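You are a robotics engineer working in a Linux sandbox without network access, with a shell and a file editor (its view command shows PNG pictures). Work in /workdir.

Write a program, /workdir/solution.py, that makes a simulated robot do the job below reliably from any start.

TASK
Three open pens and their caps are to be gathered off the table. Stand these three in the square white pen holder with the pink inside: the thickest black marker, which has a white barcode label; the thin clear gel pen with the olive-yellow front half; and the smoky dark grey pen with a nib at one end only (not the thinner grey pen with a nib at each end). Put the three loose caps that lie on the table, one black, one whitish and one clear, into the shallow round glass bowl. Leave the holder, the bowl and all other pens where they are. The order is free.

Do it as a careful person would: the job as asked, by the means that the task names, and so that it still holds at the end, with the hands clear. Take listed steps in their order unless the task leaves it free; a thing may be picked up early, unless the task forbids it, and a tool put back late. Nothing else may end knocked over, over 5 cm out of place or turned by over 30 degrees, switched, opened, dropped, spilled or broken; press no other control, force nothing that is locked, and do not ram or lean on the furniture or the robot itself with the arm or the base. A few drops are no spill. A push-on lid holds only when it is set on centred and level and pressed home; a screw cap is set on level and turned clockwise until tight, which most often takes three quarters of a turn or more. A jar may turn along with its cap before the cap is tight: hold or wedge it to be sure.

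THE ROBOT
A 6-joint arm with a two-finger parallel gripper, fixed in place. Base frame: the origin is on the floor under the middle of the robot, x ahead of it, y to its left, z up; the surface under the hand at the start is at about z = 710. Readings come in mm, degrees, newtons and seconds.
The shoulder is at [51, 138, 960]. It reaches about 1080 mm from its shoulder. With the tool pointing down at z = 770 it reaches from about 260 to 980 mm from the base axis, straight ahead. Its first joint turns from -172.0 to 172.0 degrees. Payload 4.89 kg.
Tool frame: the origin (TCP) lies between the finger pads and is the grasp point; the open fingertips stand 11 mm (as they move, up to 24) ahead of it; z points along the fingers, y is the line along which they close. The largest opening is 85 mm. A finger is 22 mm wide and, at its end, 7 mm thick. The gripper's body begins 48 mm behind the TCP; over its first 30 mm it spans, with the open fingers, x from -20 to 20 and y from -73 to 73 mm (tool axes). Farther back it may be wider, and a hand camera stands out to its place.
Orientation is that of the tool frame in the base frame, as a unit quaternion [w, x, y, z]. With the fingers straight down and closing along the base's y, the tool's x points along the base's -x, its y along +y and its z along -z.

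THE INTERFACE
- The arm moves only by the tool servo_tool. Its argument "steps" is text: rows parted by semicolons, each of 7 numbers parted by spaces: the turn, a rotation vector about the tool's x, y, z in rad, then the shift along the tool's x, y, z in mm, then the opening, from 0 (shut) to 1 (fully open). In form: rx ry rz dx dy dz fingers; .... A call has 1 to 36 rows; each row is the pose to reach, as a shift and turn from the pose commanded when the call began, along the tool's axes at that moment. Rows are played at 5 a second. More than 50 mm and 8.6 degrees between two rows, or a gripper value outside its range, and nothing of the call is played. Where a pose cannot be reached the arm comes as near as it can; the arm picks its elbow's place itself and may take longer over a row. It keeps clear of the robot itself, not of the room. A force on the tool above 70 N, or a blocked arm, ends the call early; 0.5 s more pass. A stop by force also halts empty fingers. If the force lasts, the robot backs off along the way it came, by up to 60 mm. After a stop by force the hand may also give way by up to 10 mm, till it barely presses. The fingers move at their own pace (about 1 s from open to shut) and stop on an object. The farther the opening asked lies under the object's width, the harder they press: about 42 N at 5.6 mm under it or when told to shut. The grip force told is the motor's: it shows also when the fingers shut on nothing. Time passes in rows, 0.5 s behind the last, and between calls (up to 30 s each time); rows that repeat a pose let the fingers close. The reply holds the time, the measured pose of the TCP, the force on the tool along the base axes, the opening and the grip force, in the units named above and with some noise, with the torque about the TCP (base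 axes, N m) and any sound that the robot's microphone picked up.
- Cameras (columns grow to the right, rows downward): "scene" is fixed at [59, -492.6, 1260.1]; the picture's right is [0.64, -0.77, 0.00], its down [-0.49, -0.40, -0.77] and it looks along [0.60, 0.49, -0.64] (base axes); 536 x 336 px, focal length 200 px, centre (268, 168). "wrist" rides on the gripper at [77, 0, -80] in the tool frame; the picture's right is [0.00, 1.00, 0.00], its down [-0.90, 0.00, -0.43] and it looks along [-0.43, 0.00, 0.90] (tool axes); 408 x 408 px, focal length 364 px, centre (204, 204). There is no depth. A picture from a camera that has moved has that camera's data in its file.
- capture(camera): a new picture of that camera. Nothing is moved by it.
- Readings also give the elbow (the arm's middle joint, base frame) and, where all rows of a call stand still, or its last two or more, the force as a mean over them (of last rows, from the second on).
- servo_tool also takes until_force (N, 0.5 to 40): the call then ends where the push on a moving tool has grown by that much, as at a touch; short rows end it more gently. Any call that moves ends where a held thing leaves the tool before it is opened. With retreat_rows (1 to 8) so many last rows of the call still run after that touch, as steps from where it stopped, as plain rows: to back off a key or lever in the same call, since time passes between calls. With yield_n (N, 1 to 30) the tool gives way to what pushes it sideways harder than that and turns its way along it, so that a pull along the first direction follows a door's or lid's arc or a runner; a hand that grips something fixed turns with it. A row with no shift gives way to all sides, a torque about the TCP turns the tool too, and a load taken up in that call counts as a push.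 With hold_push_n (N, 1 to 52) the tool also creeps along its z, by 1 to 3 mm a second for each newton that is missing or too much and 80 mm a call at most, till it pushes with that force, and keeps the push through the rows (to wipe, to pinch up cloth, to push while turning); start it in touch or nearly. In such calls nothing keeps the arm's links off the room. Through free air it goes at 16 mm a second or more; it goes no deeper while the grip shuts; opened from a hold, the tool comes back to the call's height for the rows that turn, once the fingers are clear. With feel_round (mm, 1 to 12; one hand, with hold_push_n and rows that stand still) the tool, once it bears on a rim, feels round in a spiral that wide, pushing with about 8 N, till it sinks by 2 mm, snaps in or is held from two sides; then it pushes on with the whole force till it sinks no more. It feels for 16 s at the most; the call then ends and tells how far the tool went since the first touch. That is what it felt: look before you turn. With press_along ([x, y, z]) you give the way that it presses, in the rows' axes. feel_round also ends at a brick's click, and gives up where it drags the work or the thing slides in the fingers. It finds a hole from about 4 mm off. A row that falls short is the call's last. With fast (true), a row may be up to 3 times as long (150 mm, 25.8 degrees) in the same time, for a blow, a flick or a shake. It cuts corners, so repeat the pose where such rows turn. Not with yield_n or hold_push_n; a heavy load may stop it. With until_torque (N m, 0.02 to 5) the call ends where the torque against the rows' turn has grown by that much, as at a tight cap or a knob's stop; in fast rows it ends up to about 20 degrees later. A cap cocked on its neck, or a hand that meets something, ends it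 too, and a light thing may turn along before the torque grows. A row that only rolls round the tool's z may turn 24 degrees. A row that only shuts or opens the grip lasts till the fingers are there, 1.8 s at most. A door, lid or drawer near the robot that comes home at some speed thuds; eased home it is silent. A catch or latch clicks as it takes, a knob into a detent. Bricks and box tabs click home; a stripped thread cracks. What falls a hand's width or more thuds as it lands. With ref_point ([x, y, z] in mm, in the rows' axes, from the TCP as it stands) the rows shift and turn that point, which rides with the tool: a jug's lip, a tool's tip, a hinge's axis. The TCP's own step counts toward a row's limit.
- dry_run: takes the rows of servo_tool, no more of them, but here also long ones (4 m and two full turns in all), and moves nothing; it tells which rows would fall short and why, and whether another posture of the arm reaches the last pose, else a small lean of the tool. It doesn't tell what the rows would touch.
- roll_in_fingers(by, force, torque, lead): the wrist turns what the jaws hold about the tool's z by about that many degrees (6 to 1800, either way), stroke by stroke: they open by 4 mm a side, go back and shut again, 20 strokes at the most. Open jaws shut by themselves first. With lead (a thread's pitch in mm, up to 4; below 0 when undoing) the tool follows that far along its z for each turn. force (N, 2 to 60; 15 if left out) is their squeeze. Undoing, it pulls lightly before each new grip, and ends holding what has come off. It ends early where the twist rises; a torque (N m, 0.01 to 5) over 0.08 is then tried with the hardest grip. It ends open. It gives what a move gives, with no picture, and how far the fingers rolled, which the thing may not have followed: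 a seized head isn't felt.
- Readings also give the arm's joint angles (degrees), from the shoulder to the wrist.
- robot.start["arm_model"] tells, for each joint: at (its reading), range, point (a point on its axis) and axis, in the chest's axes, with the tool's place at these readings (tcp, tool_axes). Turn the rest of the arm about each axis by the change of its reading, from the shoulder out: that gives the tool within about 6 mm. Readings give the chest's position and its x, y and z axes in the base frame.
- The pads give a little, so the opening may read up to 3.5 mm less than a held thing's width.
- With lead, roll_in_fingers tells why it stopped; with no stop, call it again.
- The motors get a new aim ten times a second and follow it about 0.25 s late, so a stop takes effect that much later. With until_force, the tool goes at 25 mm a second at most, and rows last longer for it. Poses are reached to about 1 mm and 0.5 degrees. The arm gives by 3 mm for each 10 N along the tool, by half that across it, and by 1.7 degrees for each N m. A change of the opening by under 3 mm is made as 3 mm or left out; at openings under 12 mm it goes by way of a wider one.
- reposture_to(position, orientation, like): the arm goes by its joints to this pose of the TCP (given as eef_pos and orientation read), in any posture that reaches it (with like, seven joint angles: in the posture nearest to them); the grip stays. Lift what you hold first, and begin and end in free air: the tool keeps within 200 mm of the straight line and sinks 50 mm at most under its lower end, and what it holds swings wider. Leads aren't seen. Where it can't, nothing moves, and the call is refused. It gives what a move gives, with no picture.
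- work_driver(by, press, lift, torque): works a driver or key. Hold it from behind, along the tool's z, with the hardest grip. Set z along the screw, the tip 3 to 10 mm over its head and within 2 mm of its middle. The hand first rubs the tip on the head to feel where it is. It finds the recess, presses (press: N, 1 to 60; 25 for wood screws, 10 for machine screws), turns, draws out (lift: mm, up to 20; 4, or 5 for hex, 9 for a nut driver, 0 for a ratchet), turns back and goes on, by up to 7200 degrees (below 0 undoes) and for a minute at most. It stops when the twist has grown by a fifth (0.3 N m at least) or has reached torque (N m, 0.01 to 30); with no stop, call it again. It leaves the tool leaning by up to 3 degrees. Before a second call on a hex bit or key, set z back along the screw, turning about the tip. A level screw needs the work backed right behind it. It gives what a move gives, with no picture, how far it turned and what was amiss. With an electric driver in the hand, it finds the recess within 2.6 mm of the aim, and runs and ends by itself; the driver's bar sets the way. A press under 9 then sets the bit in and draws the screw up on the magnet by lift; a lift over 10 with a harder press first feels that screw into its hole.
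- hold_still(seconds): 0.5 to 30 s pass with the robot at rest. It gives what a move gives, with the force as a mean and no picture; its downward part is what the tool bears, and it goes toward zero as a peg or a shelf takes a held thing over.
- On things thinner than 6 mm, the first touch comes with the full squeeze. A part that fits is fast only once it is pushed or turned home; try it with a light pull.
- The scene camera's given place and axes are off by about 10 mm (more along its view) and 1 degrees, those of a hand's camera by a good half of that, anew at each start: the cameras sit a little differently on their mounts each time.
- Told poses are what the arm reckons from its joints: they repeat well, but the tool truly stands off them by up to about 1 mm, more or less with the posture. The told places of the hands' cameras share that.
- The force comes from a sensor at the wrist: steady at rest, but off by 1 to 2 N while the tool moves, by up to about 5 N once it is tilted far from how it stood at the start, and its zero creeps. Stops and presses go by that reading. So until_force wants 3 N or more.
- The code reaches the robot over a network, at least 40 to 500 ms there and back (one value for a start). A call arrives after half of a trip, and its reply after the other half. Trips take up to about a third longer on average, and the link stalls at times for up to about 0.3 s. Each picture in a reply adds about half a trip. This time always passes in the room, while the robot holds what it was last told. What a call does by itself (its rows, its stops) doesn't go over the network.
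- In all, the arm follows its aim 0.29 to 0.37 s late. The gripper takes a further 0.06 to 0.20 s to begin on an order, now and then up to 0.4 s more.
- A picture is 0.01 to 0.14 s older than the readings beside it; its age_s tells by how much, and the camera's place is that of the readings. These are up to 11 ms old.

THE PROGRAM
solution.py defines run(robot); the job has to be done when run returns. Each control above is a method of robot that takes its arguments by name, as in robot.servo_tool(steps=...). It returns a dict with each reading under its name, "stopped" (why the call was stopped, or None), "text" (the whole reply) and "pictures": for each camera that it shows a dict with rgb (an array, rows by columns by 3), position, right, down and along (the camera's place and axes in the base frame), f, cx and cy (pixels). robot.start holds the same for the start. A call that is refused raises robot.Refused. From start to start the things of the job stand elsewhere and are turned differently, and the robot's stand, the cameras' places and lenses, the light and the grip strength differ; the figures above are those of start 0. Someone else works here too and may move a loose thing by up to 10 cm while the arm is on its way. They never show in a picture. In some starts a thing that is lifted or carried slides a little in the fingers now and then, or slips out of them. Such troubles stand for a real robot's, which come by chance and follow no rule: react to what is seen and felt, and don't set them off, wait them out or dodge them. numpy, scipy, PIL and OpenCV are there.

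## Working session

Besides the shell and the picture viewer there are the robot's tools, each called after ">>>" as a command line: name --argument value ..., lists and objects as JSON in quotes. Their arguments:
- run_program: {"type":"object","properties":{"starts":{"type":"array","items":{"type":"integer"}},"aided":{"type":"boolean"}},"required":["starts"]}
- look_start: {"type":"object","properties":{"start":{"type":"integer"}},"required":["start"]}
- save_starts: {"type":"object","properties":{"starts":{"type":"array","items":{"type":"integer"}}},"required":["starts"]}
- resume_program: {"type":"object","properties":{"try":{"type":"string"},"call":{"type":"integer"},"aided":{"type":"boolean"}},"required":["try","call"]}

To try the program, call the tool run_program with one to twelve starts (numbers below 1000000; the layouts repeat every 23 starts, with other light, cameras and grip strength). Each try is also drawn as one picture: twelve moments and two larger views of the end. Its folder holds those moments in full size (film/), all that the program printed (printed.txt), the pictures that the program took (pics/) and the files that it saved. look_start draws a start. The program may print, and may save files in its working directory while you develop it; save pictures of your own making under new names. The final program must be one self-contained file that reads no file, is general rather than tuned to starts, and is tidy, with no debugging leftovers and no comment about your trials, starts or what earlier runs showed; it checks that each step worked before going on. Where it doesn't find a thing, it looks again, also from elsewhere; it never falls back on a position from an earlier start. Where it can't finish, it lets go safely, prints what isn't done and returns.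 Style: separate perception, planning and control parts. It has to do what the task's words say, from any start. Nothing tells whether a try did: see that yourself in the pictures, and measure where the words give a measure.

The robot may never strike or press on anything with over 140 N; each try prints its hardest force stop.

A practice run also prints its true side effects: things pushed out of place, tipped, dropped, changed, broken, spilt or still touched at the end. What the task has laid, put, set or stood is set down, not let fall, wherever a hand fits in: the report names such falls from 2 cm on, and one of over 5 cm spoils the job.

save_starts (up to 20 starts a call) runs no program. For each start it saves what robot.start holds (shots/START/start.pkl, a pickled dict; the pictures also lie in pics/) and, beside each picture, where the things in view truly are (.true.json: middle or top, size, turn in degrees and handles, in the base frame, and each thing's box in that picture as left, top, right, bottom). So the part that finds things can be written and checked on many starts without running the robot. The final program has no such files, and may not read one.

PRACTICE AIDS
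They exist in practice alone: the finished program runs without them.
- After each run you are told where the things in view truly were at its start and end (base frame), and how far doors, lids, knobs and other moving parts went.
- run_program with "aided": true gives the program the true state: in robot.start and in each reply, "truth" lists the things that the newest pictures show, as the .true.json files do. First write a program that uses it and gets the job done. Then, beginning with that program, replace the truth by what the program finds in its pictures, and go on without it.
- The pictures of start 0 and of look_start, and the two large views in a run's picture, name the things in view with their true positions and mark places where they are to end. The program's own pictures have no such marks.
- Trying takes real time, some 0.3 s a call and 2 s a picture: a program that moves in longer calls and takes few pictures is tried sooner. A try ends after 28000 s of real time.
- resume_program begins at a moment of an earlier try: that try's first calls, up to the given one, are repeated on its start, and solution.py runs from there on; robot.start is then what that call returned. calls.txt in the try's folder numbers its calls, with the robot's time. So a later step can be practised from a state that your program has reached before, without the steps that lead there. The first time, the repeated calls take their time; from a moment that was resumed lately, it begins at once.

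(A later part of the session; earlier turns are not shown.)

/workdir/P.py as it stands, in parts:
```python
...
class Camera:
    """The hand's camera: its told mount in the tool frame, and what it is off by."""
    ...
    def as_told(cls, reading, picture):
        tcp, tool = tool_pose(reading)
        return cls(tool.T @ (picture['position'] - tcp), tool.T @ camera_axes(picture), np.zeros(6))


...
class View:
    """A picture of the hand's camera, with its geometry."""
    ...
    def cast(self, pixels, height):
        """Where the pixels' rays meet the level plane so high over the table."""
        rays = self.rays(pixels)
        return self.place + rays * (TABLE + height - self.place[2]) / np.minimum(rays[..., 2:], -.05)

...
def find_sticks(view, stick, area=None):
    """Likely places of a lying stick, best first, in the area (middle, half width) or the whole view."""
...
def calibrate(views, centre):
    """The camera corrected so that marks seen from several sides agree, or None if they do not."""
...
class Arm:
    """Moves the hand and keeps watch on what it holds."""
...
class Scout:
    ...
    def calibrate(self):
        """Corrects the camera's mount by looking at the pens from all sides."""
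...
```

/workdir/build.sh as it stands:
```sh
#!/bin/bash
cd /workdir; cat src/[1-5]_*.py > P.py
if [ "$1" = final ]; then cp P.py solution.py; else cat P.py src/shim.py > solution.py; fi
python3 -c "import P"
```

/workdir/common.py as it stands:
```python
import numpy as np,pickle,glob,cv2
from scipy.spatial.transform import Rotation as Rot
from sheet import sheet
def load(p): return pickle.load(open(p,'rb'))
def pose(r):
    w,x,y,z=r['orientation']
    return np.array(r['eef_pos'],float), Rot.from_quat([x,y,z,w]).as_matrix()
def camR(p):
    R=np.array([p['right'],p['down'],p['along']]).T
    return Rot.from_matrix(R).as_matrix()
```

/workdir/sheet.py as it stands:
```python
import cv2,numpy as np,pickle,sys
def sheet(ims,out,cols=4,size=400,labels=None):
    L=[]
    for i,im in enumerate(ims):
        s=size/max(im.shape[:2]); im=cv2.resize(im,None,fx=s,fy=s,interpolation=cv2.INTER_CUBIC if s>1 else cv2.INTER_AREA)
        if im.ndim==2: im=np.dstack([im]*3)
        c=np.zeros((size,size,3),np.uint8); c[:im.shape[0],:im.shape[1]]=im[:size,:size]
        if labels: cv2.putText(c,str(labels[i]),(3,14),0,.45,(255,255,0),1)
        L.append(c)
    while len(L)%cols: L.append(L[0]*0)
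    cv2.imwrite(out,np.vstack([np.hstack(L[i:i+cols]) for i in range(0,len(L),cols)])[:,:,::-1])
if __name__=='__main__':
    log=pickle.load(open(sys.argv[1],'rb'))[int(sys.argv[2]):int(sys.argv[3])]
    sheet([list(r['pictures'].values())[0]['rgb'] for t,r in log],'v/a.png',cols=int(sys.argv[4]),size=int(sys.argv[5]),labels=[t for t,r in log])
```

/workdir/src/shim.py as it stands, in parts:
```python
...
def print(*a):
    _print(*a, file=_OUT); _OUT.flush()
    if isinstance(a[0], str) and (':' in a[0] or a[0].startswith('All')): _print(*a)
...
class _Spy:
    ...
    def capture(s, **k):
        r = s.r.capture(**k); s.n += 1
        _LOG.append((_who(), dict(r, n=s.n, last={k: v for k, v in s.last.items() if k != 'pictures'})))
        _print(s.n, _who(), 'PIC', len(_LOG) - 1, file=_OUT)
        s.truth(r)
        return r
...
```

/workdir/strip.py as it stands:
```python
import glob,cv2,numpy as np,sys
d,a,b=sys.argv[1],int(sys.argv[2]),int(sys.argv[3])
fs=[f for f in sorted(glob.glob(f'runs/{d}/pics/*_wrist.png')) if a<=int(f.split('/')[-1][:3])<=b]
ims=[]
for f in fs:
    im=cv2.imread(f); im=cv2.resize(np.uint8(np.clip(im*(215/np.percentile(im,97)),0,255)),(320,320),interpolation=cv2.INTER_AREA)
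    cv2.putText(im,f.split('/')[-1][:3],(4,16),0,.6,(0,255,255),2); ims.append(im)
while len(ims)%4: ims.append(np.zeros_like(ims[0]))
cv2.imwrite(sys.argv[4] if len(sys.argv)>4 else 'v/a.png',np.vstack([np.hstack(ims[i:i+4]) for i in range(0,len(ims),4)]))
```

View /workdir/v/a.png

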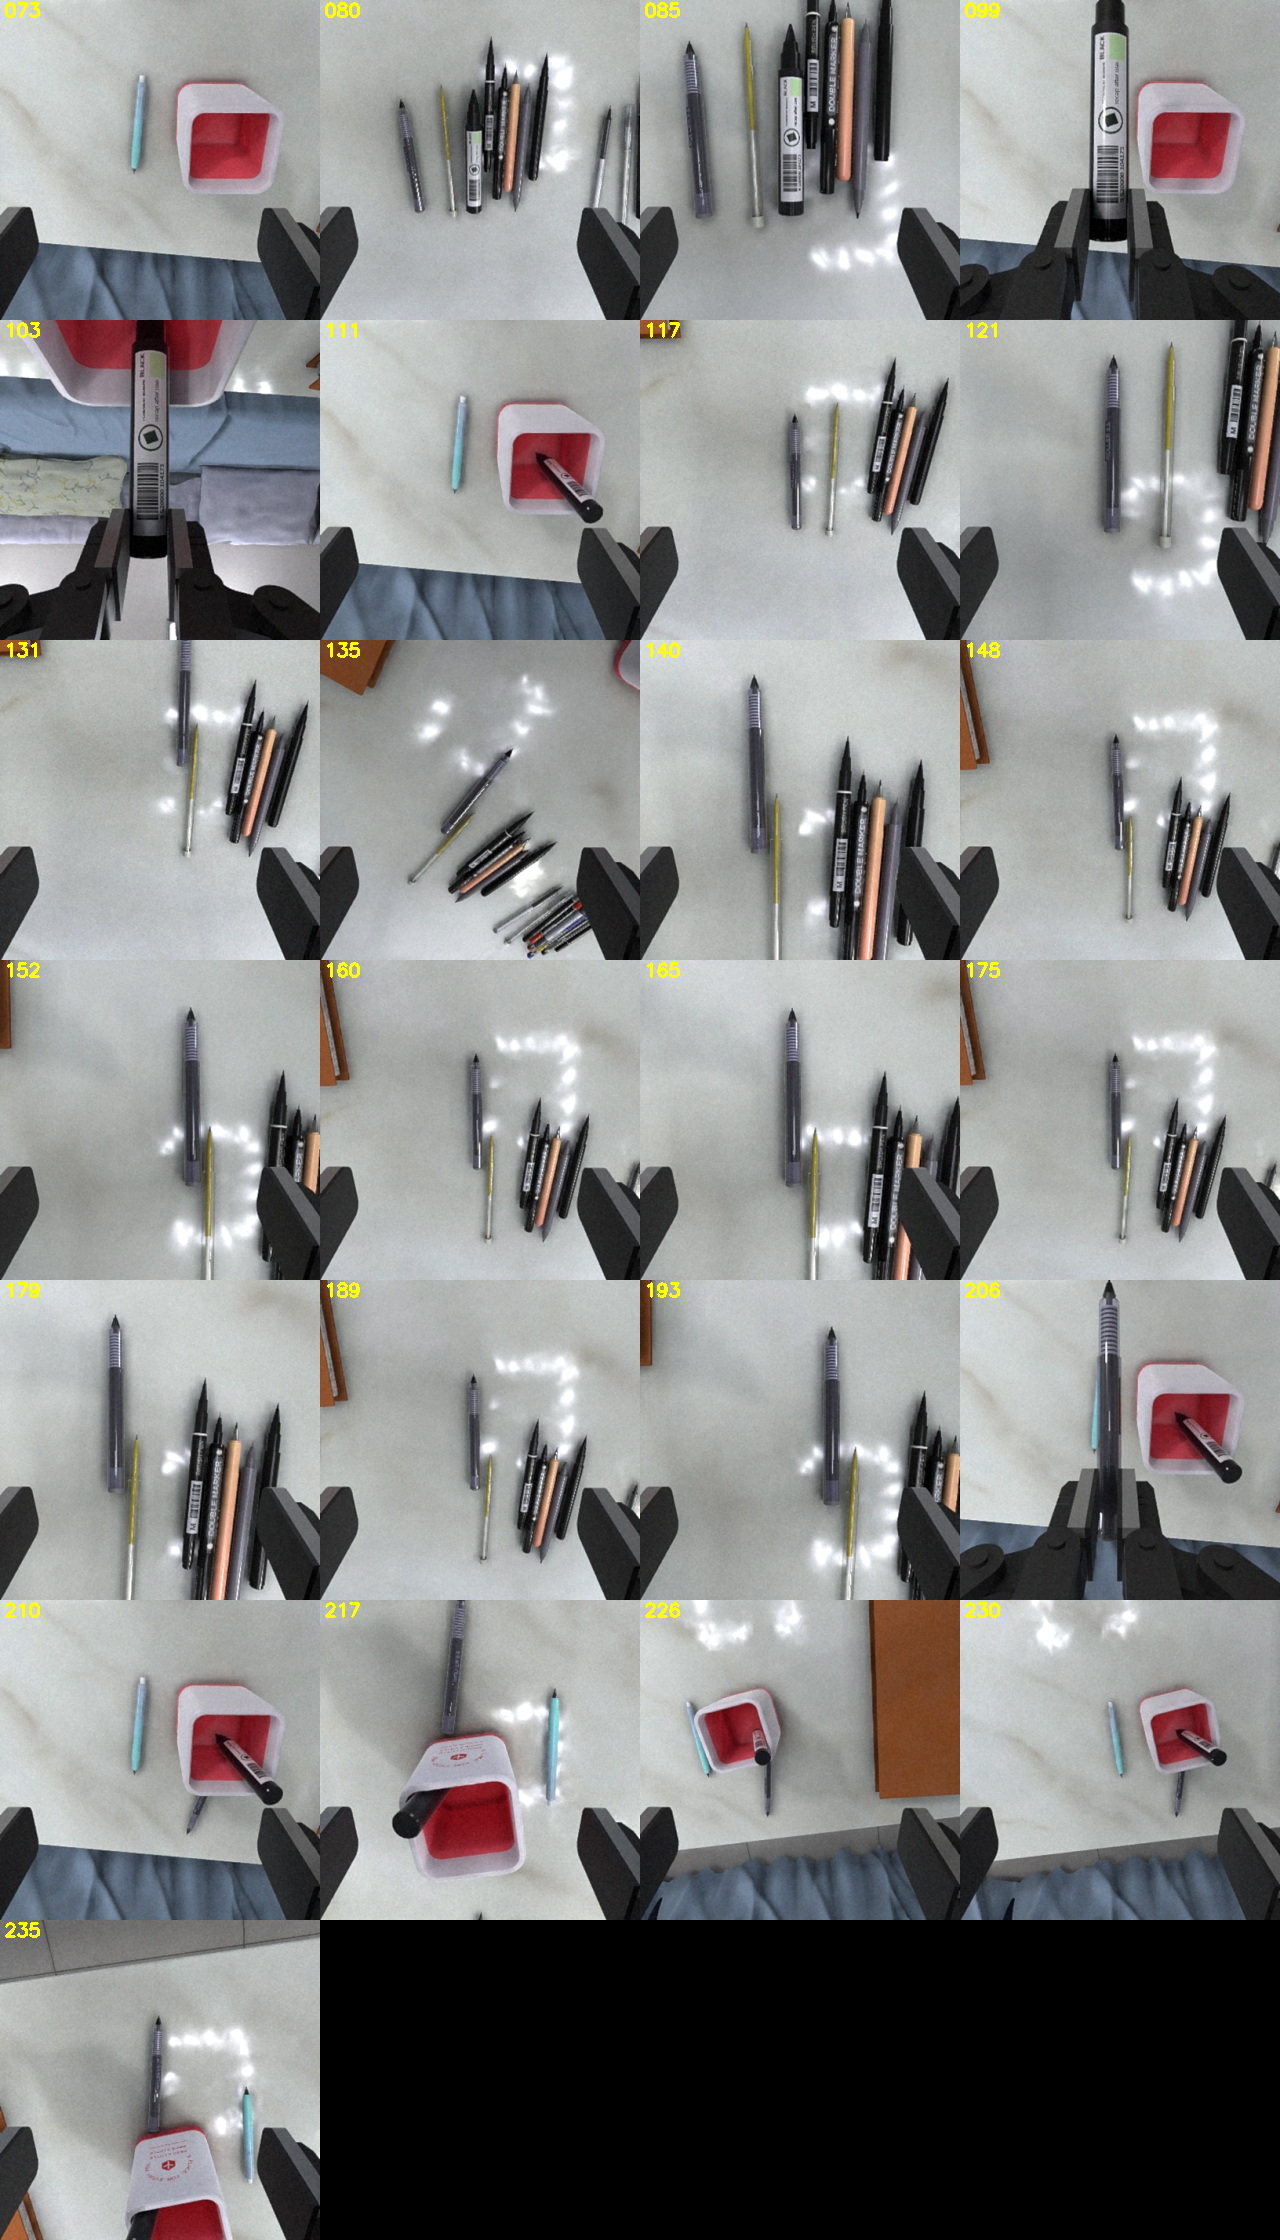

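```bash
cd /workdir && python3 strip.py 025_start322 236 300 v/b.png; ls runs/025_start317/pics/*png | tr '\n' ' ' | sed 's#runs/025_start317/pics/##g;s/_wrist.png//g'; python3 strip.py 025_start317 112 185; sed -n 95,125p runs/025_start317/calls.txt | tr '\n' ';'
```

```text
000_scene.png 000 001 005 008 012 015 019 022 026 029 033 039 045 050 054 059 065 073 080 085 099 103 111 117 121 135 141 144 148 154 159 166 172 175 178 181 184 188 191 194 197 200 205 210 216 220 223 226 230 233 236 239 242 246 250 254 260 265 271 277 282 287 299 302 310 314 318 321 332 340 343 346 357 364 370 373 381 385 393 403 410 416 421 424 429 434 439 444 450 453 456 459 462 465 468 471 474 477 481 487 490 494 497 500 503 506 509 512 515 519 523 527 532 95 205.5 s servo_tool;96 207.4 s servo_tool;97 207.6 s capture;98 209.7 s servo_tool;99 215.4 s servo_tool;100 217.0 s servo_tool;101 218.6 s servo_tool;102 221.1 s servo_tool;103 221.2 s dry_run;104 223.2 s servo_tool;105 228.2 s servo_tool;106 228.3 s dry_run;107 233.7 s servo_tool;108 235.3 s servo_tool;109 235.4 s capture;110 235.8 s dry_run;111 237.4 s servo_tool;112 245.1 s servo_tool;113 246.7 s servo_tool;114 246.8 s capture;115 247.0 s dry_run;116 249.3 s servo_tool;117 249.4 s capture;118 250.1 s dry_run;119 251.6 s servo_tool;120 255.6 s servo_tool;121 255.7 s capture;122 256.1 s dry_run;123 259.4 s servo_tool;124 261.0 s servo_tool;125 262.6 s servo_tool;
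```

View /workdir/v/b.png

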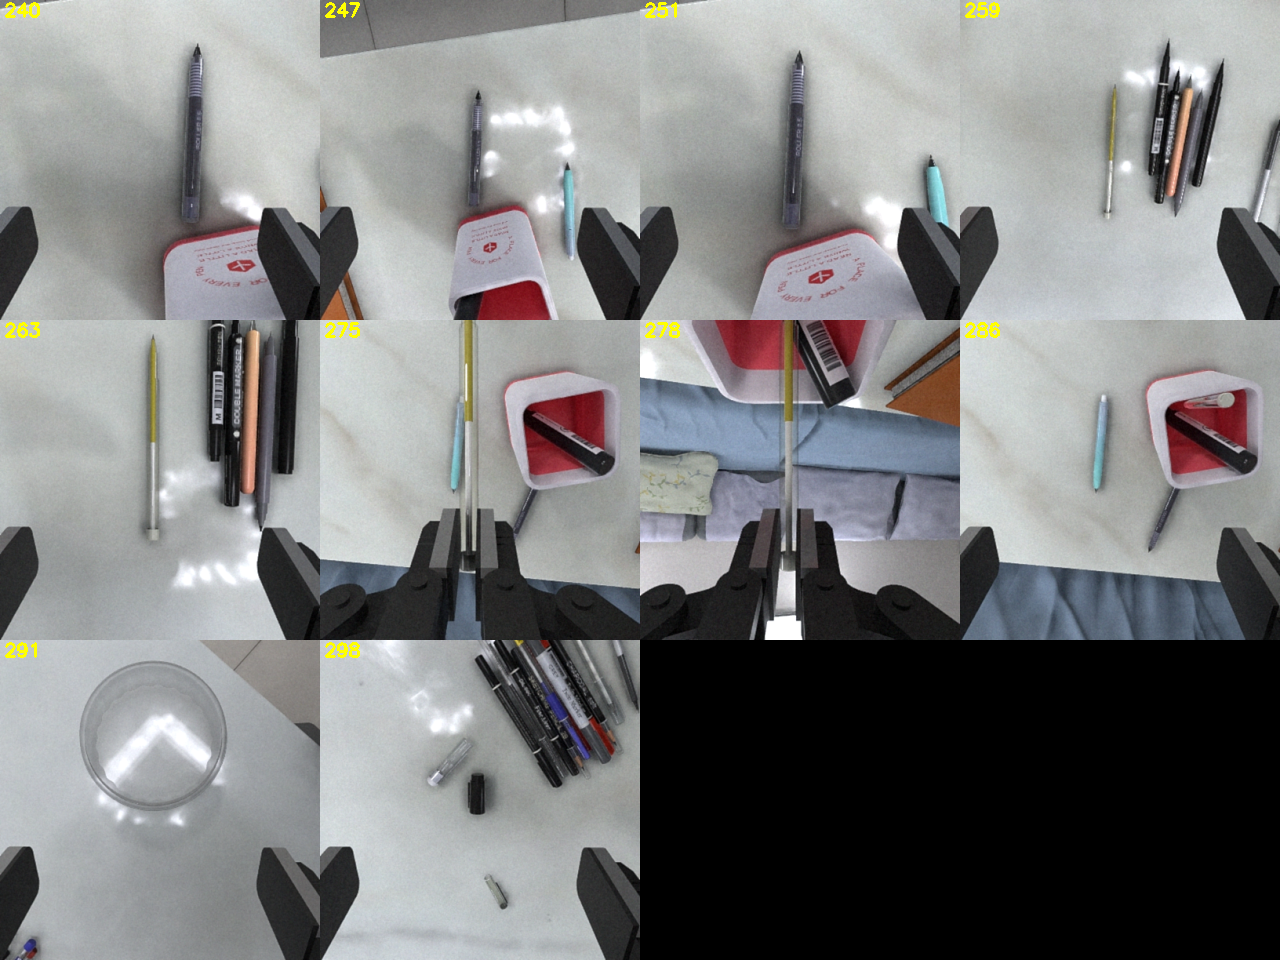

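View /workdir/v/a.png

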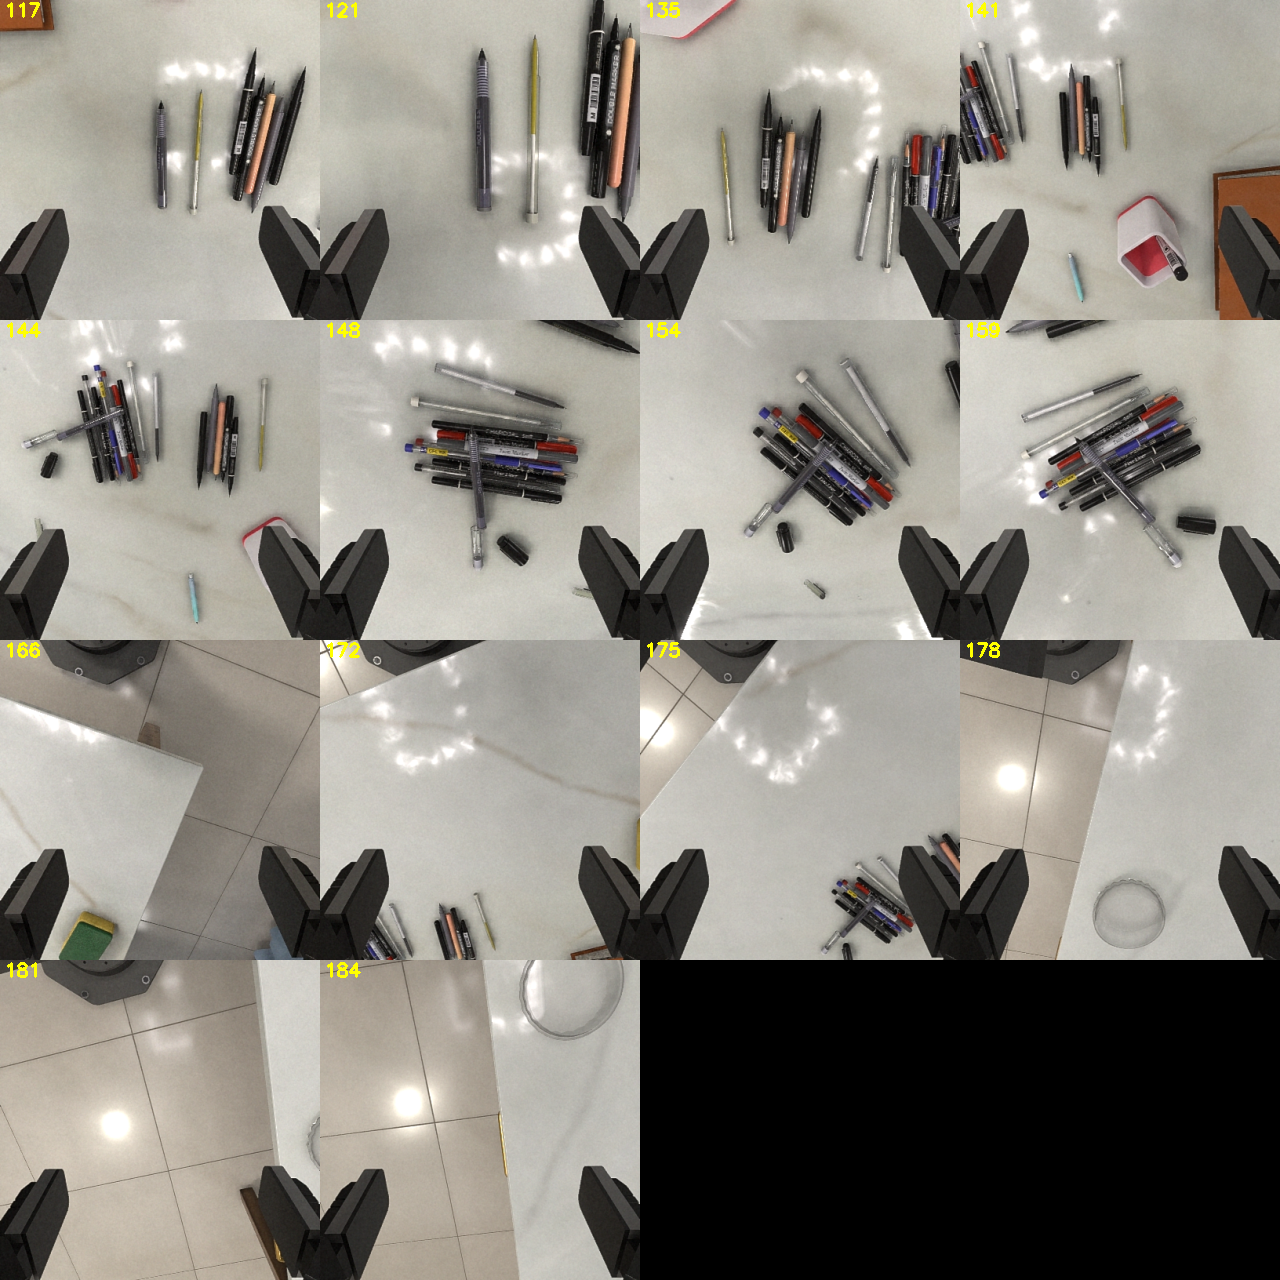

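```bash
cd /workdir && cp -r src src_v4 && cat src/shim.py && cat judge.py brief.py && ls *.py && ls runs | tr '\n' ' ' | cut -c1-1500; nproc
```

```text
# ---- development shim ----
import pickle as _pk, sys as _sys, time as _time, traceback as _tb
_run = run
_LOG = []
_NAMES = ('thick black marker','grey rollerball pen','olive gel pen','thick marker cap','rollerball cap','olive gel pen cap','pen holder','frosted glass bowl')
_OUT = open('dev.txt', 'w')
_print = print
def print(*a):
    _print(*a, file=_OUT); _OUT.flush()
    if isinstance(a[0], str) and (':' in a[0] or a[0].startswith('All')): _print(*a)
def _who():
    f = _sys._getframe(2); n = []
    while f and f.f_code.co_name != 'run':
        n.append(f.f_code.co_name); f = f.f_back
    return '/'.join(x for x in n[::-1] if x[0] not in '_<')
class _Spy:
    def __init__(s, robot): s.r = robot; s.start = robot.start; s.Refused = robot.Refused; s.n = 0; s.T = {}; s.last = robot.start
    def servo_tool(s, **k):
        r = s.r.servo_tool(**k); s.n += 1; s.last = r
        _print(s.n, _who(), r['time_s'], r['eef_pos'], r['finger_gap'], r['ft_force'], r['joint angles'][-1], (r['stopped'] or '')[:150], file=_OUT)
        s.truth(r)
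        return r
    def dry_run(s, **k):
        r = s.r.dry_run(**k); s.n += 1
        if s.n < 3 or 'short' in r['text']: _print(s.n, 'dry', r['text'][:150], file=_OUT)
        return r
    def capture(s, **k):
        r = s.r.capture(**k); s.n += 1
        _LOG.append((_who(), dict(r, n=s.n, last={k: v for k, v in s.last.items() if k != 'pictures'})))
        _print(s.n, _who(), 'PIC', len(_LOG) - 1, file=_OUT)
        s.truth(r)
        return r
    def truth(s, r):
        for t in r.get('truth', []):
            now = (t['centre'], t.get('yaw'), t.get('tilt'))
            if s.T.get(t['name']) != now and (t['name'] in s.T or t['name'] in _NAMES): _print('   truth', t['name'], now, file=_OUT)
            s.T[t['name']] = now
    def __getattr__(s, k): return getattr(s.r, k)
def _wrap(name):
    f = globals()[name]
    def g(view, *a, **k):
        out = f(view, *a, **k)
        _print('   ', name, (a[0] if a else k['stick']).name if a or k else '', [(np.round(s.centre[:2], 1).tolist(), round(float(s.angle), 1), round(float(s.score), 2)) for s in out[:2]], file=_OUT)
        return out
    globals()[name] = g
for _n in ('find_sticks', 'find_holders', 'find_bowls'): _wrap(_n)
def _show(name, tag):
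    f = globals()[name]
    def g(*a):
        out = f(*a); _print(tag, out, file=_OUT); return out
    globals()[name] = g
_show('changed_area', 'covered'); _show('hidden_lining', 'dipped')
_cal = calibrate
def calibrate(v, c):
    cam = _cal(v, c); _print('    calibrated', cam and (cam.error * [1, 1, 1, 57.3, 57.3, 57.3]).round(2), file=_OUT)
    _pk.dump(cam and (cam.place, cam.axes, cam.error), open('cam.pkl', 'wb')); return cam
def run(robot):
    t = _time.process_time()
    try: _run(_Spy(robot))
    except Exception: _tb.print_exc(file=_OUT); _print(_tb.format_exc()[-600:])
    finally:
        _print('cpu', round(_time.process_time() - t), file=_OUT); _OUT.close(); _pk.dump(_LOG, open('log.pkl', 'wb'))
import sys,re,glob,numpy as np
N=('thick black marker','grey rollerball pen','olive gel pen','thick marker cap','rollerball cap','olive gel pen cap')
for pat in sys.argv[1:]:
  for d in sorted(glob.glob(f'runs/{pat}*')):
    T={};F={}
    for l in open(d+'/dev.txt'):
        m=re.match(r'   truth (.*?) (\(\[.*)',l)
        if m: T[m[1]]=eval(m[2]); F.setdefault(m[1],T[m[1]])
    o=[]
    for n in N:
        c=np.array(T[n][0]); h=np.array(T['pen holder' if n in N[:3] else 'frosted glass bowl'][0])
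        o.append(f"{np.hypot(*(c-h)[:2]):.0f}/{c[2]-710:.0f}/{T[n][2]}")
    print(d,*o,'| moved:',[(n,round(float(np.linalg.norm(np.subtract(T[n][0],F[n][0]))))) for n in T if n not in N and np.linalg.norm(np.subtract(T[n][0],F[n][0]))>1.5])
import sys,subprocess,re
out=subprocess.run(['python3','rep.py']+sys.argv[1:],capture_output=True,text=True).stdout
for blk in out.split('runs/')[1:]:
    ev=re.findall(r'>> (.*)',blk); n=len(re.findall('#',blk))
    if len(ev)>2 or n>22: print(re.sub(r'\s+',' ',re.sub(r'/\.\d+|>> cpu \d+|All three.*bowl\.','',blk)))
print(subprocess.run(['python3','judge.py']+sys.argv[1:],capture_output=True,text=True).stdout)
P.py
Pa.py
Pb.py
Pc.py
aided0.py
ba.py
brief.py
common.py
cover.py
data.py
dbg.py
ds.py
endsheet.py
ev.py
evalhb.py
evalstick.py
final_v1.py
fing.py
hb.py
hb2.py
judge.py
lp.py
med.py
mkset.py
p2.py
patches.py
percep.py
rep.py
resid.py
scatter.py
sheet.py
show.py
showbowl.py
showfalse.py
solution.py
strip.py
sweepbowl.py
t1.py
t2.py
view_.py
003_start0 004_start0 005_start1 005_start11 005_start14 005_start16 005_start2 005_start5 005_start8 005_start9 006_start12 006_start17 006_start22 006_start3 006_start6 007_start0 008_start0 009_start1 009_start2 009_start3 009_start4 010_start10 010_start5 010_start6 010_start7 010_start8 010_start9 011_start11 011_start12 011_start13 011_start14 011_start15 011_start16 012_start17 012_start18 012_start19 012_start20 012_start21 012_start22 012_start23 012_start24 012_start25 012_start26 013_start3 014_start12 015_start3 016_start12 017_start3 018_start21 018_start22 018_start26 019_start17 020_start22 021_start26 022_start200 022_start201 022_start202 022_start203 022_start204 022_start205 022_start206 022_start207 022_start208 022_start209 022_start210 022_start211 023_start300 023_start301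 023_start302 023_start303 023_start304 023_start305 023_start306 023_start307 023_start308 023_start309 023_start310 023_start311 024_start311 025_start312 025_start313 025_start314 025_start315 025_start316 025_start317 025_start318 025_start319 025_start320 025_start321 025_start322 
2
```

```bash
cd /workdir && cat scatter.py; cat evalstick.py; cat data.py | head -40; grep -h -B6 "slipped" runs/0{09,10,11,12,18,22}_*/dev.txt | grep -E "^[0-9]+ .*(move|feel)|slipped" | cut -c1-130 | awk '/slipped/{print prev; print; next}{prev=$0}'
```

```text
import numpy as np, pickle, time
from scipy.spatial.transform import Rotation as Rot

CAM=np.array([77,0,-80.])
def pose(r):
    w,x,y,z=r['orientation']
    return np.array(r['eef_pos'],float), Rot.from_quat([x,y,z,w]).as_matrix()
DOWN=np.diag([-1.,1,-1])
def ori(a):
    return Rot.from_euler('ZXY',[a[0],a[2],-a[1]],degrees=True).as_matrix()@DOWN
def unit(a): return np.array([np.cos(np.radians(a)),np.sin(np.radians(a)),0])
class Arm:
    def __init__(s,robot):
        s.robot=robot; s.r=robot.start; s.gap=85.; s.ang=np.zeros(3); s.log=[]; s.T={}
        s.truth(s.r)
    def truth(s,r):
        for t in r.get('truth',[]): s.T[t['name']]=t
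    def move(s,p,ang,gap=None,step=35,settle=2,ref=(0,0,0),**kw):
        if gap is not None: s.gap=gap
        ref=np.array(ref,float); ang=np.array(ang,float)
        p0,R0=pose(s.r); q0=p0+R0@ref; p=np.array(p,float)
        err=Rot.from_matrix(ori(s.ang).T@R0).as_rotvec()
        n=int(max(1,np.ceil((np.linalg.norm(p-q0)+np.linalg.norm(ref)*np.radians(np.abs(ang-s.ang).sum()))/step),np.ceil(np.abs(ang-s.ang).sum()/7.5)))
        P=[]
        for k in range(1,n+1+settle):
            t=min(k,n)/n; R=ori(s.ang+t*(ang-s.ang))@Rot.from_rotvec(err*(1-t)).as_matrix()
            P.append((q0+t*(p-q0)-R@ref,R))
        for i in range(0,len(P),36):
            rows=[np.r_[Rot.from_matrix(R0.T@R).as_rotvec(),R0.T@(q-p0),s.gap/85] for q,R in P[i:i+36]]
            s.r=s.robot.servo_tool(steps='; '.join(' '.join('%.5f'%v for v in r) for r in rows),**kw)
            p0,R0=P[i:i+36][-1]
            if s.r['stopped']: break
        s.ang=ang
        p1,R1=pose(s.r)
        if 0: print('move',np.round(p,1),ang.round(0),'err',(p1+R1@ref-p).round(1),np.degrees(Rot.from_matrix(R1.T@ori(ang)).magnitude()).round(2),s.r['stopped'],'t',s.r['time_s'],'gap',s.r['finger_gap'],s.r['gripper_force'],s.r['ft_force'],s.r.get('joint angles'))
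        return s.r
    def grip(s,gap):
        s.gap=gap
        s.r=s.robot.servo_tool(steps='0 0 0 0 0 0 %.4f; 0 0 0 0 0 0 %.4f'%(gap/85,gap/85))
        if 0: print('grip',gap,s.r['finger_gap'],s.r['gripper_force'],s.r['ft_force'],s.r['stopped'],s.r['time_s'])
    def look(s,tag,cam='wrist'):
        r=s.robot.capture(camera=cam); s.truth(r); s.log.append((tag,r)); return r
    def view(s,c,dist,yaw,pitch,gap=85):
        s.move(c,(yaw,pitch,0),gap,ref=CAM+dist*np.array([-.431,0,.902]))
def j1(p):
    return np.degrees(np.arctan2(p[1],p[0]-60)-np.arcsin(133/np.hypot(p[0]-60,p[1])))
def wrap(a): return (a+180)%360-180
def run(robot):
    a=Arm(robot)
    try: job(a)
    finally: pickle.dump(a.log,open('log.pkl','wb'))

def survey(a):
    for x,y in [(620,120),(850,-80),(750,-430),(450,-620),(380,-330),(520,-150)]:
        a.view((x,y,710),480,np.degrees(np.arctan2(y,x)),-10); a.look('survey')
def job(a):
    T=a.T; rb=a.robot
    rng=np.random.default_rng(int(abs(rb.start['eef_pos'][0]*100+rb.start['eef_pos'][1]*1000)))
    a.log.append(('start',rb.start))
    m=np.array(T['thick black marker']['centre'])
    c=m+[0,10,-8]
    for y,p in ((-10,0),(70,10),(-100,-10)): a.view(c,230,y,p); a.look('pens')
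    a.view(c,200,-183,-25); a.look('pens')
    a.view(m+[60,-320,0],350,-20,0); a.look('x')
    tip=np.array([0,0,24.2])
    H=np.array(T['pen holder']['centre']); Bw=np.array(T['frosted glass bowl']['centre'])
    used=[(m+[20,-40,0],140),(m+[-20,-180,0],150),(H,130),(Bw,140),(m+[273,290,0],270),(m+[-62,337,0],130),(m+[300,-100,0],100),(m+[0,-290,0],80),(m+[118,-339,0],70)]
    items=[('thick black marker',122,16,-50,3),('grey rollerball pen',116,10,0,1),('olive gel pen',134,8,0,1),('thick marker cap',38,17,0,1),('rollerball cap',54,14,0,1),('olive gel pen cap',44,11,0,1)]
    for name,L,W,off,hz in items:
        t=T[name]; g=np.array(t['centre'],float)+unit(t['yaw']+90)*off; g[2]=710
        yaw=j1(g)+(t['yaw']+90-j1(g)+90)%180-90
        a.move(g+[0,0,130],(yaw,0,0),W+(4 if off else 8),ref=tip)
        a.move(g+[0,0,22],(yaw,0,0),ref=tip)
        a.move(g+[0,0,hz+.5],(yaw,0,0),ref=tip,step=4)
        a.grip(0)
        a.move(g+[0,0,130],(yaw,0,0),ref=tip)
        for k in range(3000):
            q=m+[rng.uniform(-240,260),rng.uniform(-560,230),0]; q[2]=710
            if 380<np.hypot(q[0],q[1])<900 and all(np.hypot(*(q-u)[:2])>r*(1-k/4000) for u,r in used): break
        used.append((q,110))
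        ang=(j1(q)+rng.uniform(-150,150),rng.uniform(-30,0) if off else rng.uniform(-25,25),rng.choice([-1,1])*rng.uniform(25,50))
        a.move(q+[0,0,130],(ang[0],0,0),ref=tip)
        a.move(q+[0,0,rng.uniform(55,90)],ang,ref=tip)
        a.grip(40)
        a.move(q+[0,0,130],(ang[0],0,0),ref=tip)
        a.view(q,300,j1(q)+10,0); a.look('dropped '+name)
    survey(a)
    for name,*_ in items:
        q=np.array(T[name]['centre'],float)
        if q[2]<700: continue
        a.view(q,210,j1(q)+rng.uniform(-100,100),rng.uniform(-25,0)); a.look('close '+name)
    a.move((500,-200,1050),(0,0,0),85)
from data import *
from percep import *
import sys,time
from multiprocessing import Pool
cv2.setNumThreads(1)
which=[int(c) for c in sys.argv[1]]
def one(a):
    f,L,x,mount=a; out=[]
    i0=[i for i,(t,r) in enumerate(L) if t=='survey'][0]
    T={t['name']:t for _,r in L[i0:] for t in r['truth']}
    for i,(tag,r) in enumerate(L):
        if i<i0 or tag=='closed': continue
        v=View(r['pictures']['wrist'],x,mount,85)
        c=v.cast(v.centre-(0,15),715); dist=np.linalg.norm(c-v.place)
        for k in which:
            st,n=STICKS[k],NAMES[k]; t=T[n]; t0=time.time()
            F=find_sticks(v,st,c,dist*.72)
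            d=heading(t['yaw']+90); P=np.array(t['centre'])+np.linspace(-1,1,9)[:,None,None]*d*(st.length/2+5)
            vis=v.sample(v.open,P).min()>0
            tr=[s for s in F if np.linalg.norm((s.centre-t['centre'])[:2])<8]
            fa=[s for s in F if np.linalg.norm((s.centre-t['centre'])[:2])>30]
            e=None
            if tr: 
                dd=heading(tr[0].angle); e=((tr[0].centre-t['centre'])@dd,(tr[0].centre-t['centre'])@heading(tr[0].angle+90),(tr[0].angle-t['yaw'])%180-90)
            out.append(dict(f=f,i=i,k=k,far=tag=='survey',vis=vis,true=tr[0].score if tr else -1,e=e,false=fa[0].score if fa else -1,fc=fa[0].centre if fa else None,fang=fa[0].angle if fa else 0,tc=np.array(t['centre']),tang=tr[0].angle if tr else t['yaw']+90,t=time.time()-t0,tp=tr[0].parts if tr else (0,0,0),fp=fa[0].parts if fa else (0,0,0)))
    return out
if __name__=='__main__':
    R=list(runs()); 
    with Pool(2) as p: O=sum(p.map(one,R,1),[])
    pickle.dump(O,open('ev.pkl','wb'))
    np.set_printoptions(linewidth=200,precision=2,suppress=True)
    for k in which:
        for far in (True,False):
            o=[x for x in O if x['k']==k and x['far']==far]
            tv=np.sort([x['true'] for x in o if x['vis']]); fv=np.sort([x['false'] for x in o])[::-1]
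            E=np.array([x['e'] for x in o if x['vis'] and x['e']])
            print(NAMES[k],'far' if far else 'near',len(tv),'true low',tv[:5],'med %.2f'%np.median(tv),'false top',fv[:4],'err',np.median(E,0),np.percentile(np.abs(E),90,axis=0),'t %.2f'%np.mean([x['t'] for x in o]),'parts',np.median([x['tp'][:2] for x in o if x['vis']],0),np.array(max(o,key=lambda x:x['false'])['fp']))
from common import *
import ba as BA, os
def runs(pat='runs/00[56]*/log.pkl'):
    cal=load('ba.pkl')
    for f in sorted(glob.glob(pat)):
        L=load(f); d=L[0][1]
        if f not in cal:
            m=[t for t in d['truth'] if t['name']=='thick black marker'][0]
            cal[f]=BA.calib([r['pictures']['wrist'] for t,r in L if t=='pens'],np.array(m['centre'])+[0,-10,0]); pickle.dump(cal,open('ba.pkl','wb'))
        x=cal[f].copy(); x[3:]/=100
        p,R=pose(d); c=d['pictures']['wrist']
        mount=(R.T@(c['position']-p),R.T@camR(c))
        yield f,L,x,mount
NAMES=['thick black marker','grey rollerball pen','olive gel pen','thick marker cap','rollerball cap','olive gel pen cap']
70 gather/deliver/receive/locate/search/close_in/look_from/travel/move 141.0 [837.0, -133.1, 934.9] 0.0 [0.2, 0.2, -0.4] 28.0 stop
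black marker: it slipped out of the fingers
116 gather/deliver/pick/move 243.8 [573.5, -66.5, 790.4] 0.0 [0.2, -0.2, -1.0] 159.4 stopped in row 7: the held thing left the too
olive gel pen: it slipped out of the fingers
145 gather/deliver/pick/move 293.0 [633.6, 5.4, 783.1] 0.0 [0.4, -0.3, -0.7] 168.9 stopped in row 6: the held thing left the tool;
olive gel pen: it slipped out of the fingers
118 gather/deliver/pick/move 295.9 [572.7, -67.4, 788.2] 0.0 [-0.1, -0.6, -1.1] 158.2 stopped in row 6: the held thing left the to
olive gel pen: it slipped out of the fingers
203 gather/deliver/receive/locate/search/close_in/tour/look_from/travel/rise/move 513.5 [748.2, -437.6, 898.9] 4.5 [0.3, -0.7, -0.
clear cap: it slipped out of the fingers
117 gather/deliver/receive/locate/search/close_in/tour/look_from/travel/rise/move 313.9 [574.4, -66.6, 898.2] 0.0 [0.2, 0.7, -0.8]
olive gel pen: it slipped out of the fingers
141 gather/deliver/receive/locate/search/close_in/tour/look_from/travel/move 386.3 [872.9, -176.6, 932.7] 0.0 [-0.2, -0.2, -0.3] 3
olive gel pen: it slipped out of the fingers
208 gather/deliver/receive/locate/search/close_in/tour/look_from/travel/move 486.3 [804.7, -176.2, 918.7] 0.0 [1.5, 1.6, -0.4] 48.
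olive gel pen: it slipped out of the fingers
382 gather/deliver/pick/move 859.8 [767.8, -218.4, 788.5] 0.0 [2.2, 2.3, 0.0] 51.5 stopped in row 7: the held thing left the tool;
olive gel pen: it slipped out of the fingers
394 gather/deliver/pick/move 880.3 [771.3, -218.4, 791.5] 0.0 [2.5, 1.8, -0.2] 51.6 stopped in row 9: the held thing left the tool
olive gel pen: it slipped out of the fingers
116 gather/deliver/pick/move 286.2 [571.7, -117.2, 789.3] 0.0 [0.4, -0.5, -0.1] 152.4 stopped in row 7: the held thing left the to
olive gel pen: it slipped out of the fingers
140 gather/deliver/receive/locate/search/close_in/tour/look_from/travel/rise/move 325.1 [530.6, 4.3, 899.0] 0.0 [0.7, 1.4, -0.5] 1
olive gel pen: it slipped out of the fingers
214 gather/deliver/receive/locate/search/close_in/tour/look_from/travel/rise/move 483.3 [603.2, -397.1, 899.2] 0.0 [-0.3, 0.0, -0.
whitish cap: it slipped out of the fingers
74 gather/deliver/pick/move 149.2 [574.7, -88.1, 792.2] 0.0 [0.7, 0.5, -1.2] 160.4 stopped in row 9: the held thing left the tool;
black marker: it slipped out of the fingers
187 gather/deliver/pick/move 424.7 [654.5, -347.6, 789.3] 0.0 [-0.3, 0.5, -0.3] 40.0 stopped in row 9: the held thing left the too
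whitish cap: it slipped out of the fingers
196 gather/deliver/receive/locate/search/close_in/tour/look_from/travel/move 482.4 [438.2, -352.5, 884.1] 0.0 [1.0, 0.0, -0.1] -57
whitish cap: it slipped out of the fingers
104 gather/deliver/pick/move 235.3 [581.0, -32.7, 790.5] 0.0 [-0.1, -0.5, -0.7] 161.4 stopped in row 8: the held thing left the to
smoky grey pen: it slipped out of the fingers
```

```bash
cd /workdir && export OMP_NUM_THREADS=1 && cat > raw.py <<'E'
"""Rebuilds views from the pics folder of a try that has no log."""
import glob,json,cv2,numpy as np,P,pickle
from common import load
def pic(d,n):
    c=json.load(open(f'runs/{d}/pics/{n:03d}_wrist.json'))
    c={k:np.array(v) if isinstance(v,list) else v for k,v in c.items()}
    c['rgb']=cv2.imread(f'runs/{d}/pics/{n:03d}_wrist.png')[...,::-1].copy(); return c
def nums(d): return [int(f.split('/')[-1][:3]) for f in sorted(glob.glob(f'runs/{d}/pics/*_wrist.png'))]
def camera(d):
    s=load('shots/0/start.pkl'); cam=P.Camera.as_told(s,s['pictures']['wrist'])
    ns=nums(d)[11:17]; vs=[P.View(pic(d,n),cam) for n in ns]
    centre=np.mean([v.cast(v.middle,0) for v in vs],0)
    return P.calibrate(vs,centre)
E
python3 - <<'E'
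from raw import *
d='025_start317'; cam=camera(d); print(cam.error)
for n in (144,148,154,159,175):
    v=P.View(pic(d,n),cam)
    print(n,[(s.centre[:2].round().tolist(),round(s.angle),round(s.score,2)) for s in P.find_sticks(v,P.GREY_PEN)])
v=P.View(pic(d,148),cam)
cv2.imwrite('v/a.png',cv2.resize(v.rgb[90:330,100:340,::-1],None,fx=3.5,fy=3.5,interpolation=cv2.INTER_CUBIC))
E
```

```text
[-1.08292226e+00  2.25804115e+00 -1.05295036e+01  3.07479835e-03
 -1.18762799e-04  1.47904713e-02]
144 [([644.0, -258.0], 100, 0.21), ([647.0, -278.0], 280, 0.13)]
148 [([643.0, -265.0], 101, 0.16), ([646.0, -278.0], 281, 0.11)]
154 [([646.0, -260.0], 98, 0.2), ([648.0, -278.0], 278, 0.13)]
159 [([642.0, -260.0], 102, 0.2), ([646.0, -277.0], 281, 0.11)]
175 [([649.0, -260.0], 96, 0.2), ([650.0, -282.0], 276, 0.15), ([192.0, -117.0], 1, 0.13), ([208.0, -117.0], 1, 0.12)]
```

View /workdir/v/a.png

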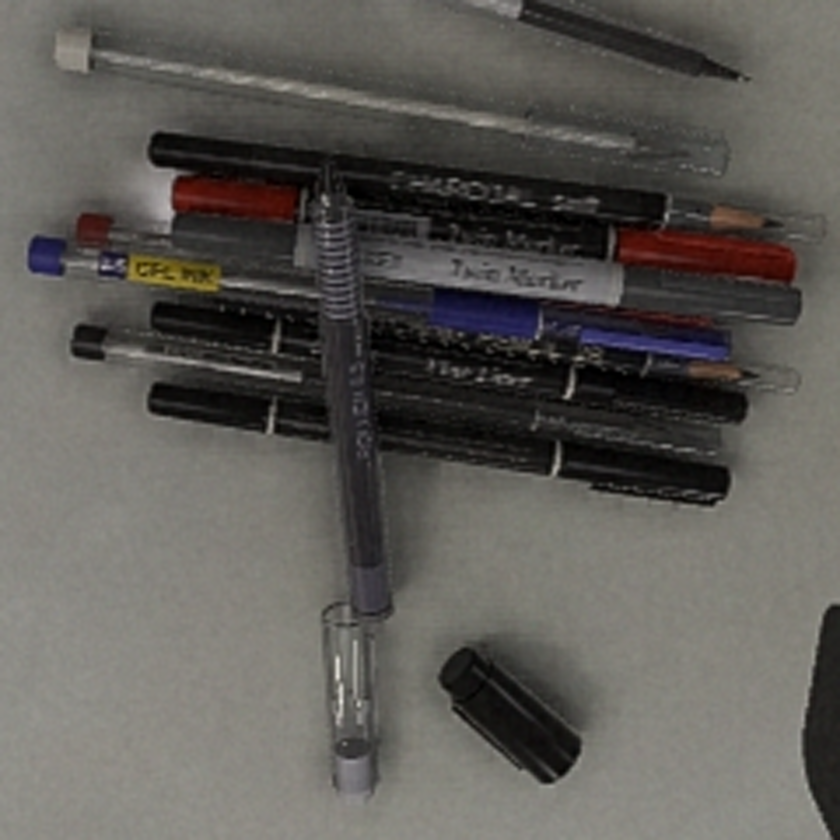

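```bash
cd /workdir && ./build.sh && grep -c _Spy solution.py
```

```text
2
```

>>> run_program --starts '[303]' --aided true

```text
start 303: the program ran to its end; ended at 503 s after 245 calls; force stops 0; side effects: none; picture: runs/026_start303/film.png
truly, at the start (base frame, mm): thick black marker middle [632.0, -97.0, 718.0], turned -97.0 degrees; pen holder middle [961.0, -84.0, 761.0], turned -168.0 degrees; thick marker cap middle [642.0, -388.0, 717.0], turned -125.0 degrees; frosted glass bowl middle [354.0, -586.0, 730.0], turned -49.0 degrees; grey rollerball pen middle [634.0, -35.0, 715.0], turned -92.0 degrees; rollerball cap middle [604.0, -392.0, 715.0], turned 12.0 degrees; olive gel pen middle [633.0, -71.0, 714.0], turned -94.0 degrees; short grey twin marker cap middle [560.0, -277.0, 721.0], turned 92.0 degrees; short red twin marker cap middle [558.0, -270.0, 714.0], turned 92.0 degrees; white gel pen middle [586.0, -244.0, 714.0], turned -90.0 degrees; short fine liner cap middle [556.0, -299.0, 714.0], turned 90.0 degrees; blue gel pen middle [590.0, -286.0, 719.0], turned -89.0 degrees; broad pen nib middle [576.0, -134.0, 714.0], turned to 0.0 degrees (shut 0.0, open 2.0); frosted gel pen middle [600.0, -220.0, 714.0], turned -97.0 degrees; short black twin marker cap middle [558.0, -319.0, 714.0], turned 90.0 degrees; red gel pen middle [592.0, -280.0, 714.0], turned -88.0 degrees
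truly, at the end (base frame, mm): thick black marker middle [975.0, -64.0, 775.0], turned 106.0 degrees; pen holder middle [961.0, -84.0, 761.0], turned -168.0 degrees; thick marker cap middle [354.0, -610.0, 725.0], turned -27.0 degrees; frosted glass bowl middle [354.0, -586.0, 730.0], turned -49.0 degrees; grey rollerball pen middle [986.0, -98.0, 772.0], turned 42.0 degrees; rollerball cap middle [340.0, -581.0, 723.0], turned 155.0 degrees; olive gel pen cap middle [374.0, -571.0, 722.0], turned 154.0 degrees; black gel pen middle [598.0, -308.0, 714.0], turned -90.0 degrees; blue gel pen middle [590.0, -286.0, 719.0], turned -89.0 degrees; black twin marker middle [622.0, -319.0, 714.0], turned -90.0 degrees; grey twin marker middle [624.0, -274.0, 721.0], turned -88.0 degrees; black charcoal pencil middle [608.0, -259.0, 714.0], turned -88.0 degrees; red twin marker middle [622.0, -268.0, 715.0], turned -88.0 degrees; frosted gel pen middle [600.0, -220.0, 714.0], turned -97.0 degrees
truly, parts that move: broad pen nib turns from 0 (shut) to 2 (open) degrees: 0 at the start, 0 to 0 on the way, 0 at the end; album cover turns from 0 (shut) to 178 (open) degrees: -0 at the start, -0 to -0 on the way, -0 at the end
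smoky grey pen: it slipped out of the fingers
All three pens stand in the holder and all three caps lie in the bowl.
```

```bash
cd /workdir && paste <(grep capture runs/023_start303/calls.txt) <(ls runs/023_start303/pics/*_wrist.png | tail -n +2 | sed 's#.*/##') | sed -n 20,26p; sed -n 88,102p runs/023_start303/calls.txt | tr '\n' ';'; cat P.py - > solution.py <<'E'


def run(robot):
    r = robot.capture(camera='wrist')
    arm = Arm(robot)
    print(arm.pose, arm.gap, robot.start['eef_pos'])
    for t in r['truth']:
        if t['name'] in ('thick black marker', 'pen holder'):
            print(t)
E
```

```text
78 142.3 s capture	094_wrist.png
82 147.4 s capture	098_wrist.png
95 177.8 s capture	114_wrist.png
98 187.9 s capture	118_wrist.png
104 203.3 s capture	125_wrist.png
109 218.0 s capture	132_wrist.png
113 222.0 s capture	136_wrist.png
88 161.3 s dry_run;89 161.4 s dry_run;90 163.2 s servo_tool;91 171.1 s servo_tool;92 173.7 s servo_tool;93 176.3 s servo_tool;94 177.8 s servo_tool;95 177.8 s capture;96 182.2 s servo_tool;97 187.8 s servo_tool;98 187.9 s capture;99 194.1 s servo_tool;100 195.6 s servo_tool;101 198.6 s servo_tool;102 200.1 s servo_tool;
```

>>> resume_program --try "023_start303" --call 97 --aided true

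```text
start 303: the program ran to its end; ended at 188 s after 1 calls; force stops 0; side effects: big marker is still touched; picture: runs/027_start303/film.png
truly, at the start (base frame, mm): thick black marker middle [632.0, -97.0, 718.0], turned -97.0 degrees; pen holder middle [961.0, -84.0, 761.0], turned -168.0 degrees; thick marker cap middle [642.0, -388.0, 717.0], turned -125.0 degrees; frosted glass bowl middle [354.0, -586.0, 730.0], turned -49.0 degrees; grey rollerball pen middle [634.0, -35.0, 715.0], turned -92.0 degrees; rollerball cap middle [604.0, -392.0, 715.0], turned 12.0 degrees; olive gel pen middle [633.0, -71.0, 714.0], turned -94.0 degrees; short grey twin marker cap middle [560.0, -277.0, 721.0], turned 92.0 degrees; short red twin marker cap middle [558.0, -270.0, 714.0], turned 92.0 degrees; white gel pen middle [586.0, -244.0, 714.0], turned -90.0 degrees; short fine liner cap middle [556.0, -299.0, 714.0], turned 90.0 degrees; blue gel pen middle [590.0, -286.0, 719.0], turned -89.0 degrees; broad pen nib middle [576.0, -134.0, 714.0], turned to 0.0 degrees (shut 0.0, open 2.0); frosted gel pen middle [600.0, -220.0, 714.0], turned -97.0 degrees; short black twin marker cap middle [558.0, -319.0, 714.0], turned 90.0 degrees; red gel pen middle [592.0, -280.0, 714.0], turned -88.0 degrees
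truly, at the end (base frame, mm): thick black marker middle [978.0, -75.0, 824.0], turned 103.0 degrees; pen holder middle [961.0, -84.0, 761.0], turned -168.0 degrees; frosted glass bowl middle [354.0, -586.0, 730.0], turned -49.0 degrees; grey rollerball pen middle [634.0, -35.0, 715.0], turned -92.0 degrees; olive gel pen middle [633.0, -71.0, 714.0], turned -94.0 degrees; aqua click pen middle [929.0, -200.0, 715.0], turned -90.0 degrees; album cover middle [905.0, 192.0, 748.0], turned to -0.0 degrees (shut 0.0, open 178.0); photo album middle [905.0, 194.0, 734.0], turned -91.0 degrees; black brush pen middle [673.0, -116.0, 715.0], turned -98.0 degrees; black double marker middle [667.0, -128.0, 715.0], turned -99.0 degrees; black sign pen middle [657.0, -162.0, 715.0], turned -99.0 degrees; peach gel pen middle [646.0, -135.0, 715.0], turned -99.0 degrees; grey twin-tip pen middle [637.0, -145.0, 714.0], turned -100.0 degrees; long double marker cap middle [602.0, -117.0, 716.0], turned 81.0 degrees; frosted gel pen middle [600.0, -220.0, 714.0], turned -97.0 degrees; grey twin marker middle [624.0, -274.0, 721.0], turned -88.0 degrees
truly, parts that move: broad pen nib turns from 0 (shut) to 2 (open) degrees: 0 at the start, 0 to 0 on the way, 0 at the end; album cover turns from 0 (shut) to 178 (open) degrees: -0 at the start, -0 to -0 on the way, -0 at the end
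Pose(point=array([984.94107631, -74.29307698, 871.71644637]), yaw=np.float64(11.973434089029308), pitch=np.float64(55.27916450025739), roll=np.float64(0.3416338217101802), anchor=array([ 0. ,  0. , 24.2])) 16.3 [965.5, -78.5, 885.5]
{'name': 'thick black marker', 'centre': [978.0, -75.0, 824.0], 'size': [16.0, 16.0, 122.0], 'yaw': 103.0, 'tilt': 173, 'foot_top_z': [762.0, 885.0]}
{'name': 'pen holder', 'centre': [961.0, -84.0, 761.0], 'size': [76.0, 76.0, 102.0], 'yaw': -168.0, 'tilt': 0, 'foot_top_z': [710.0, 812.0]}
```

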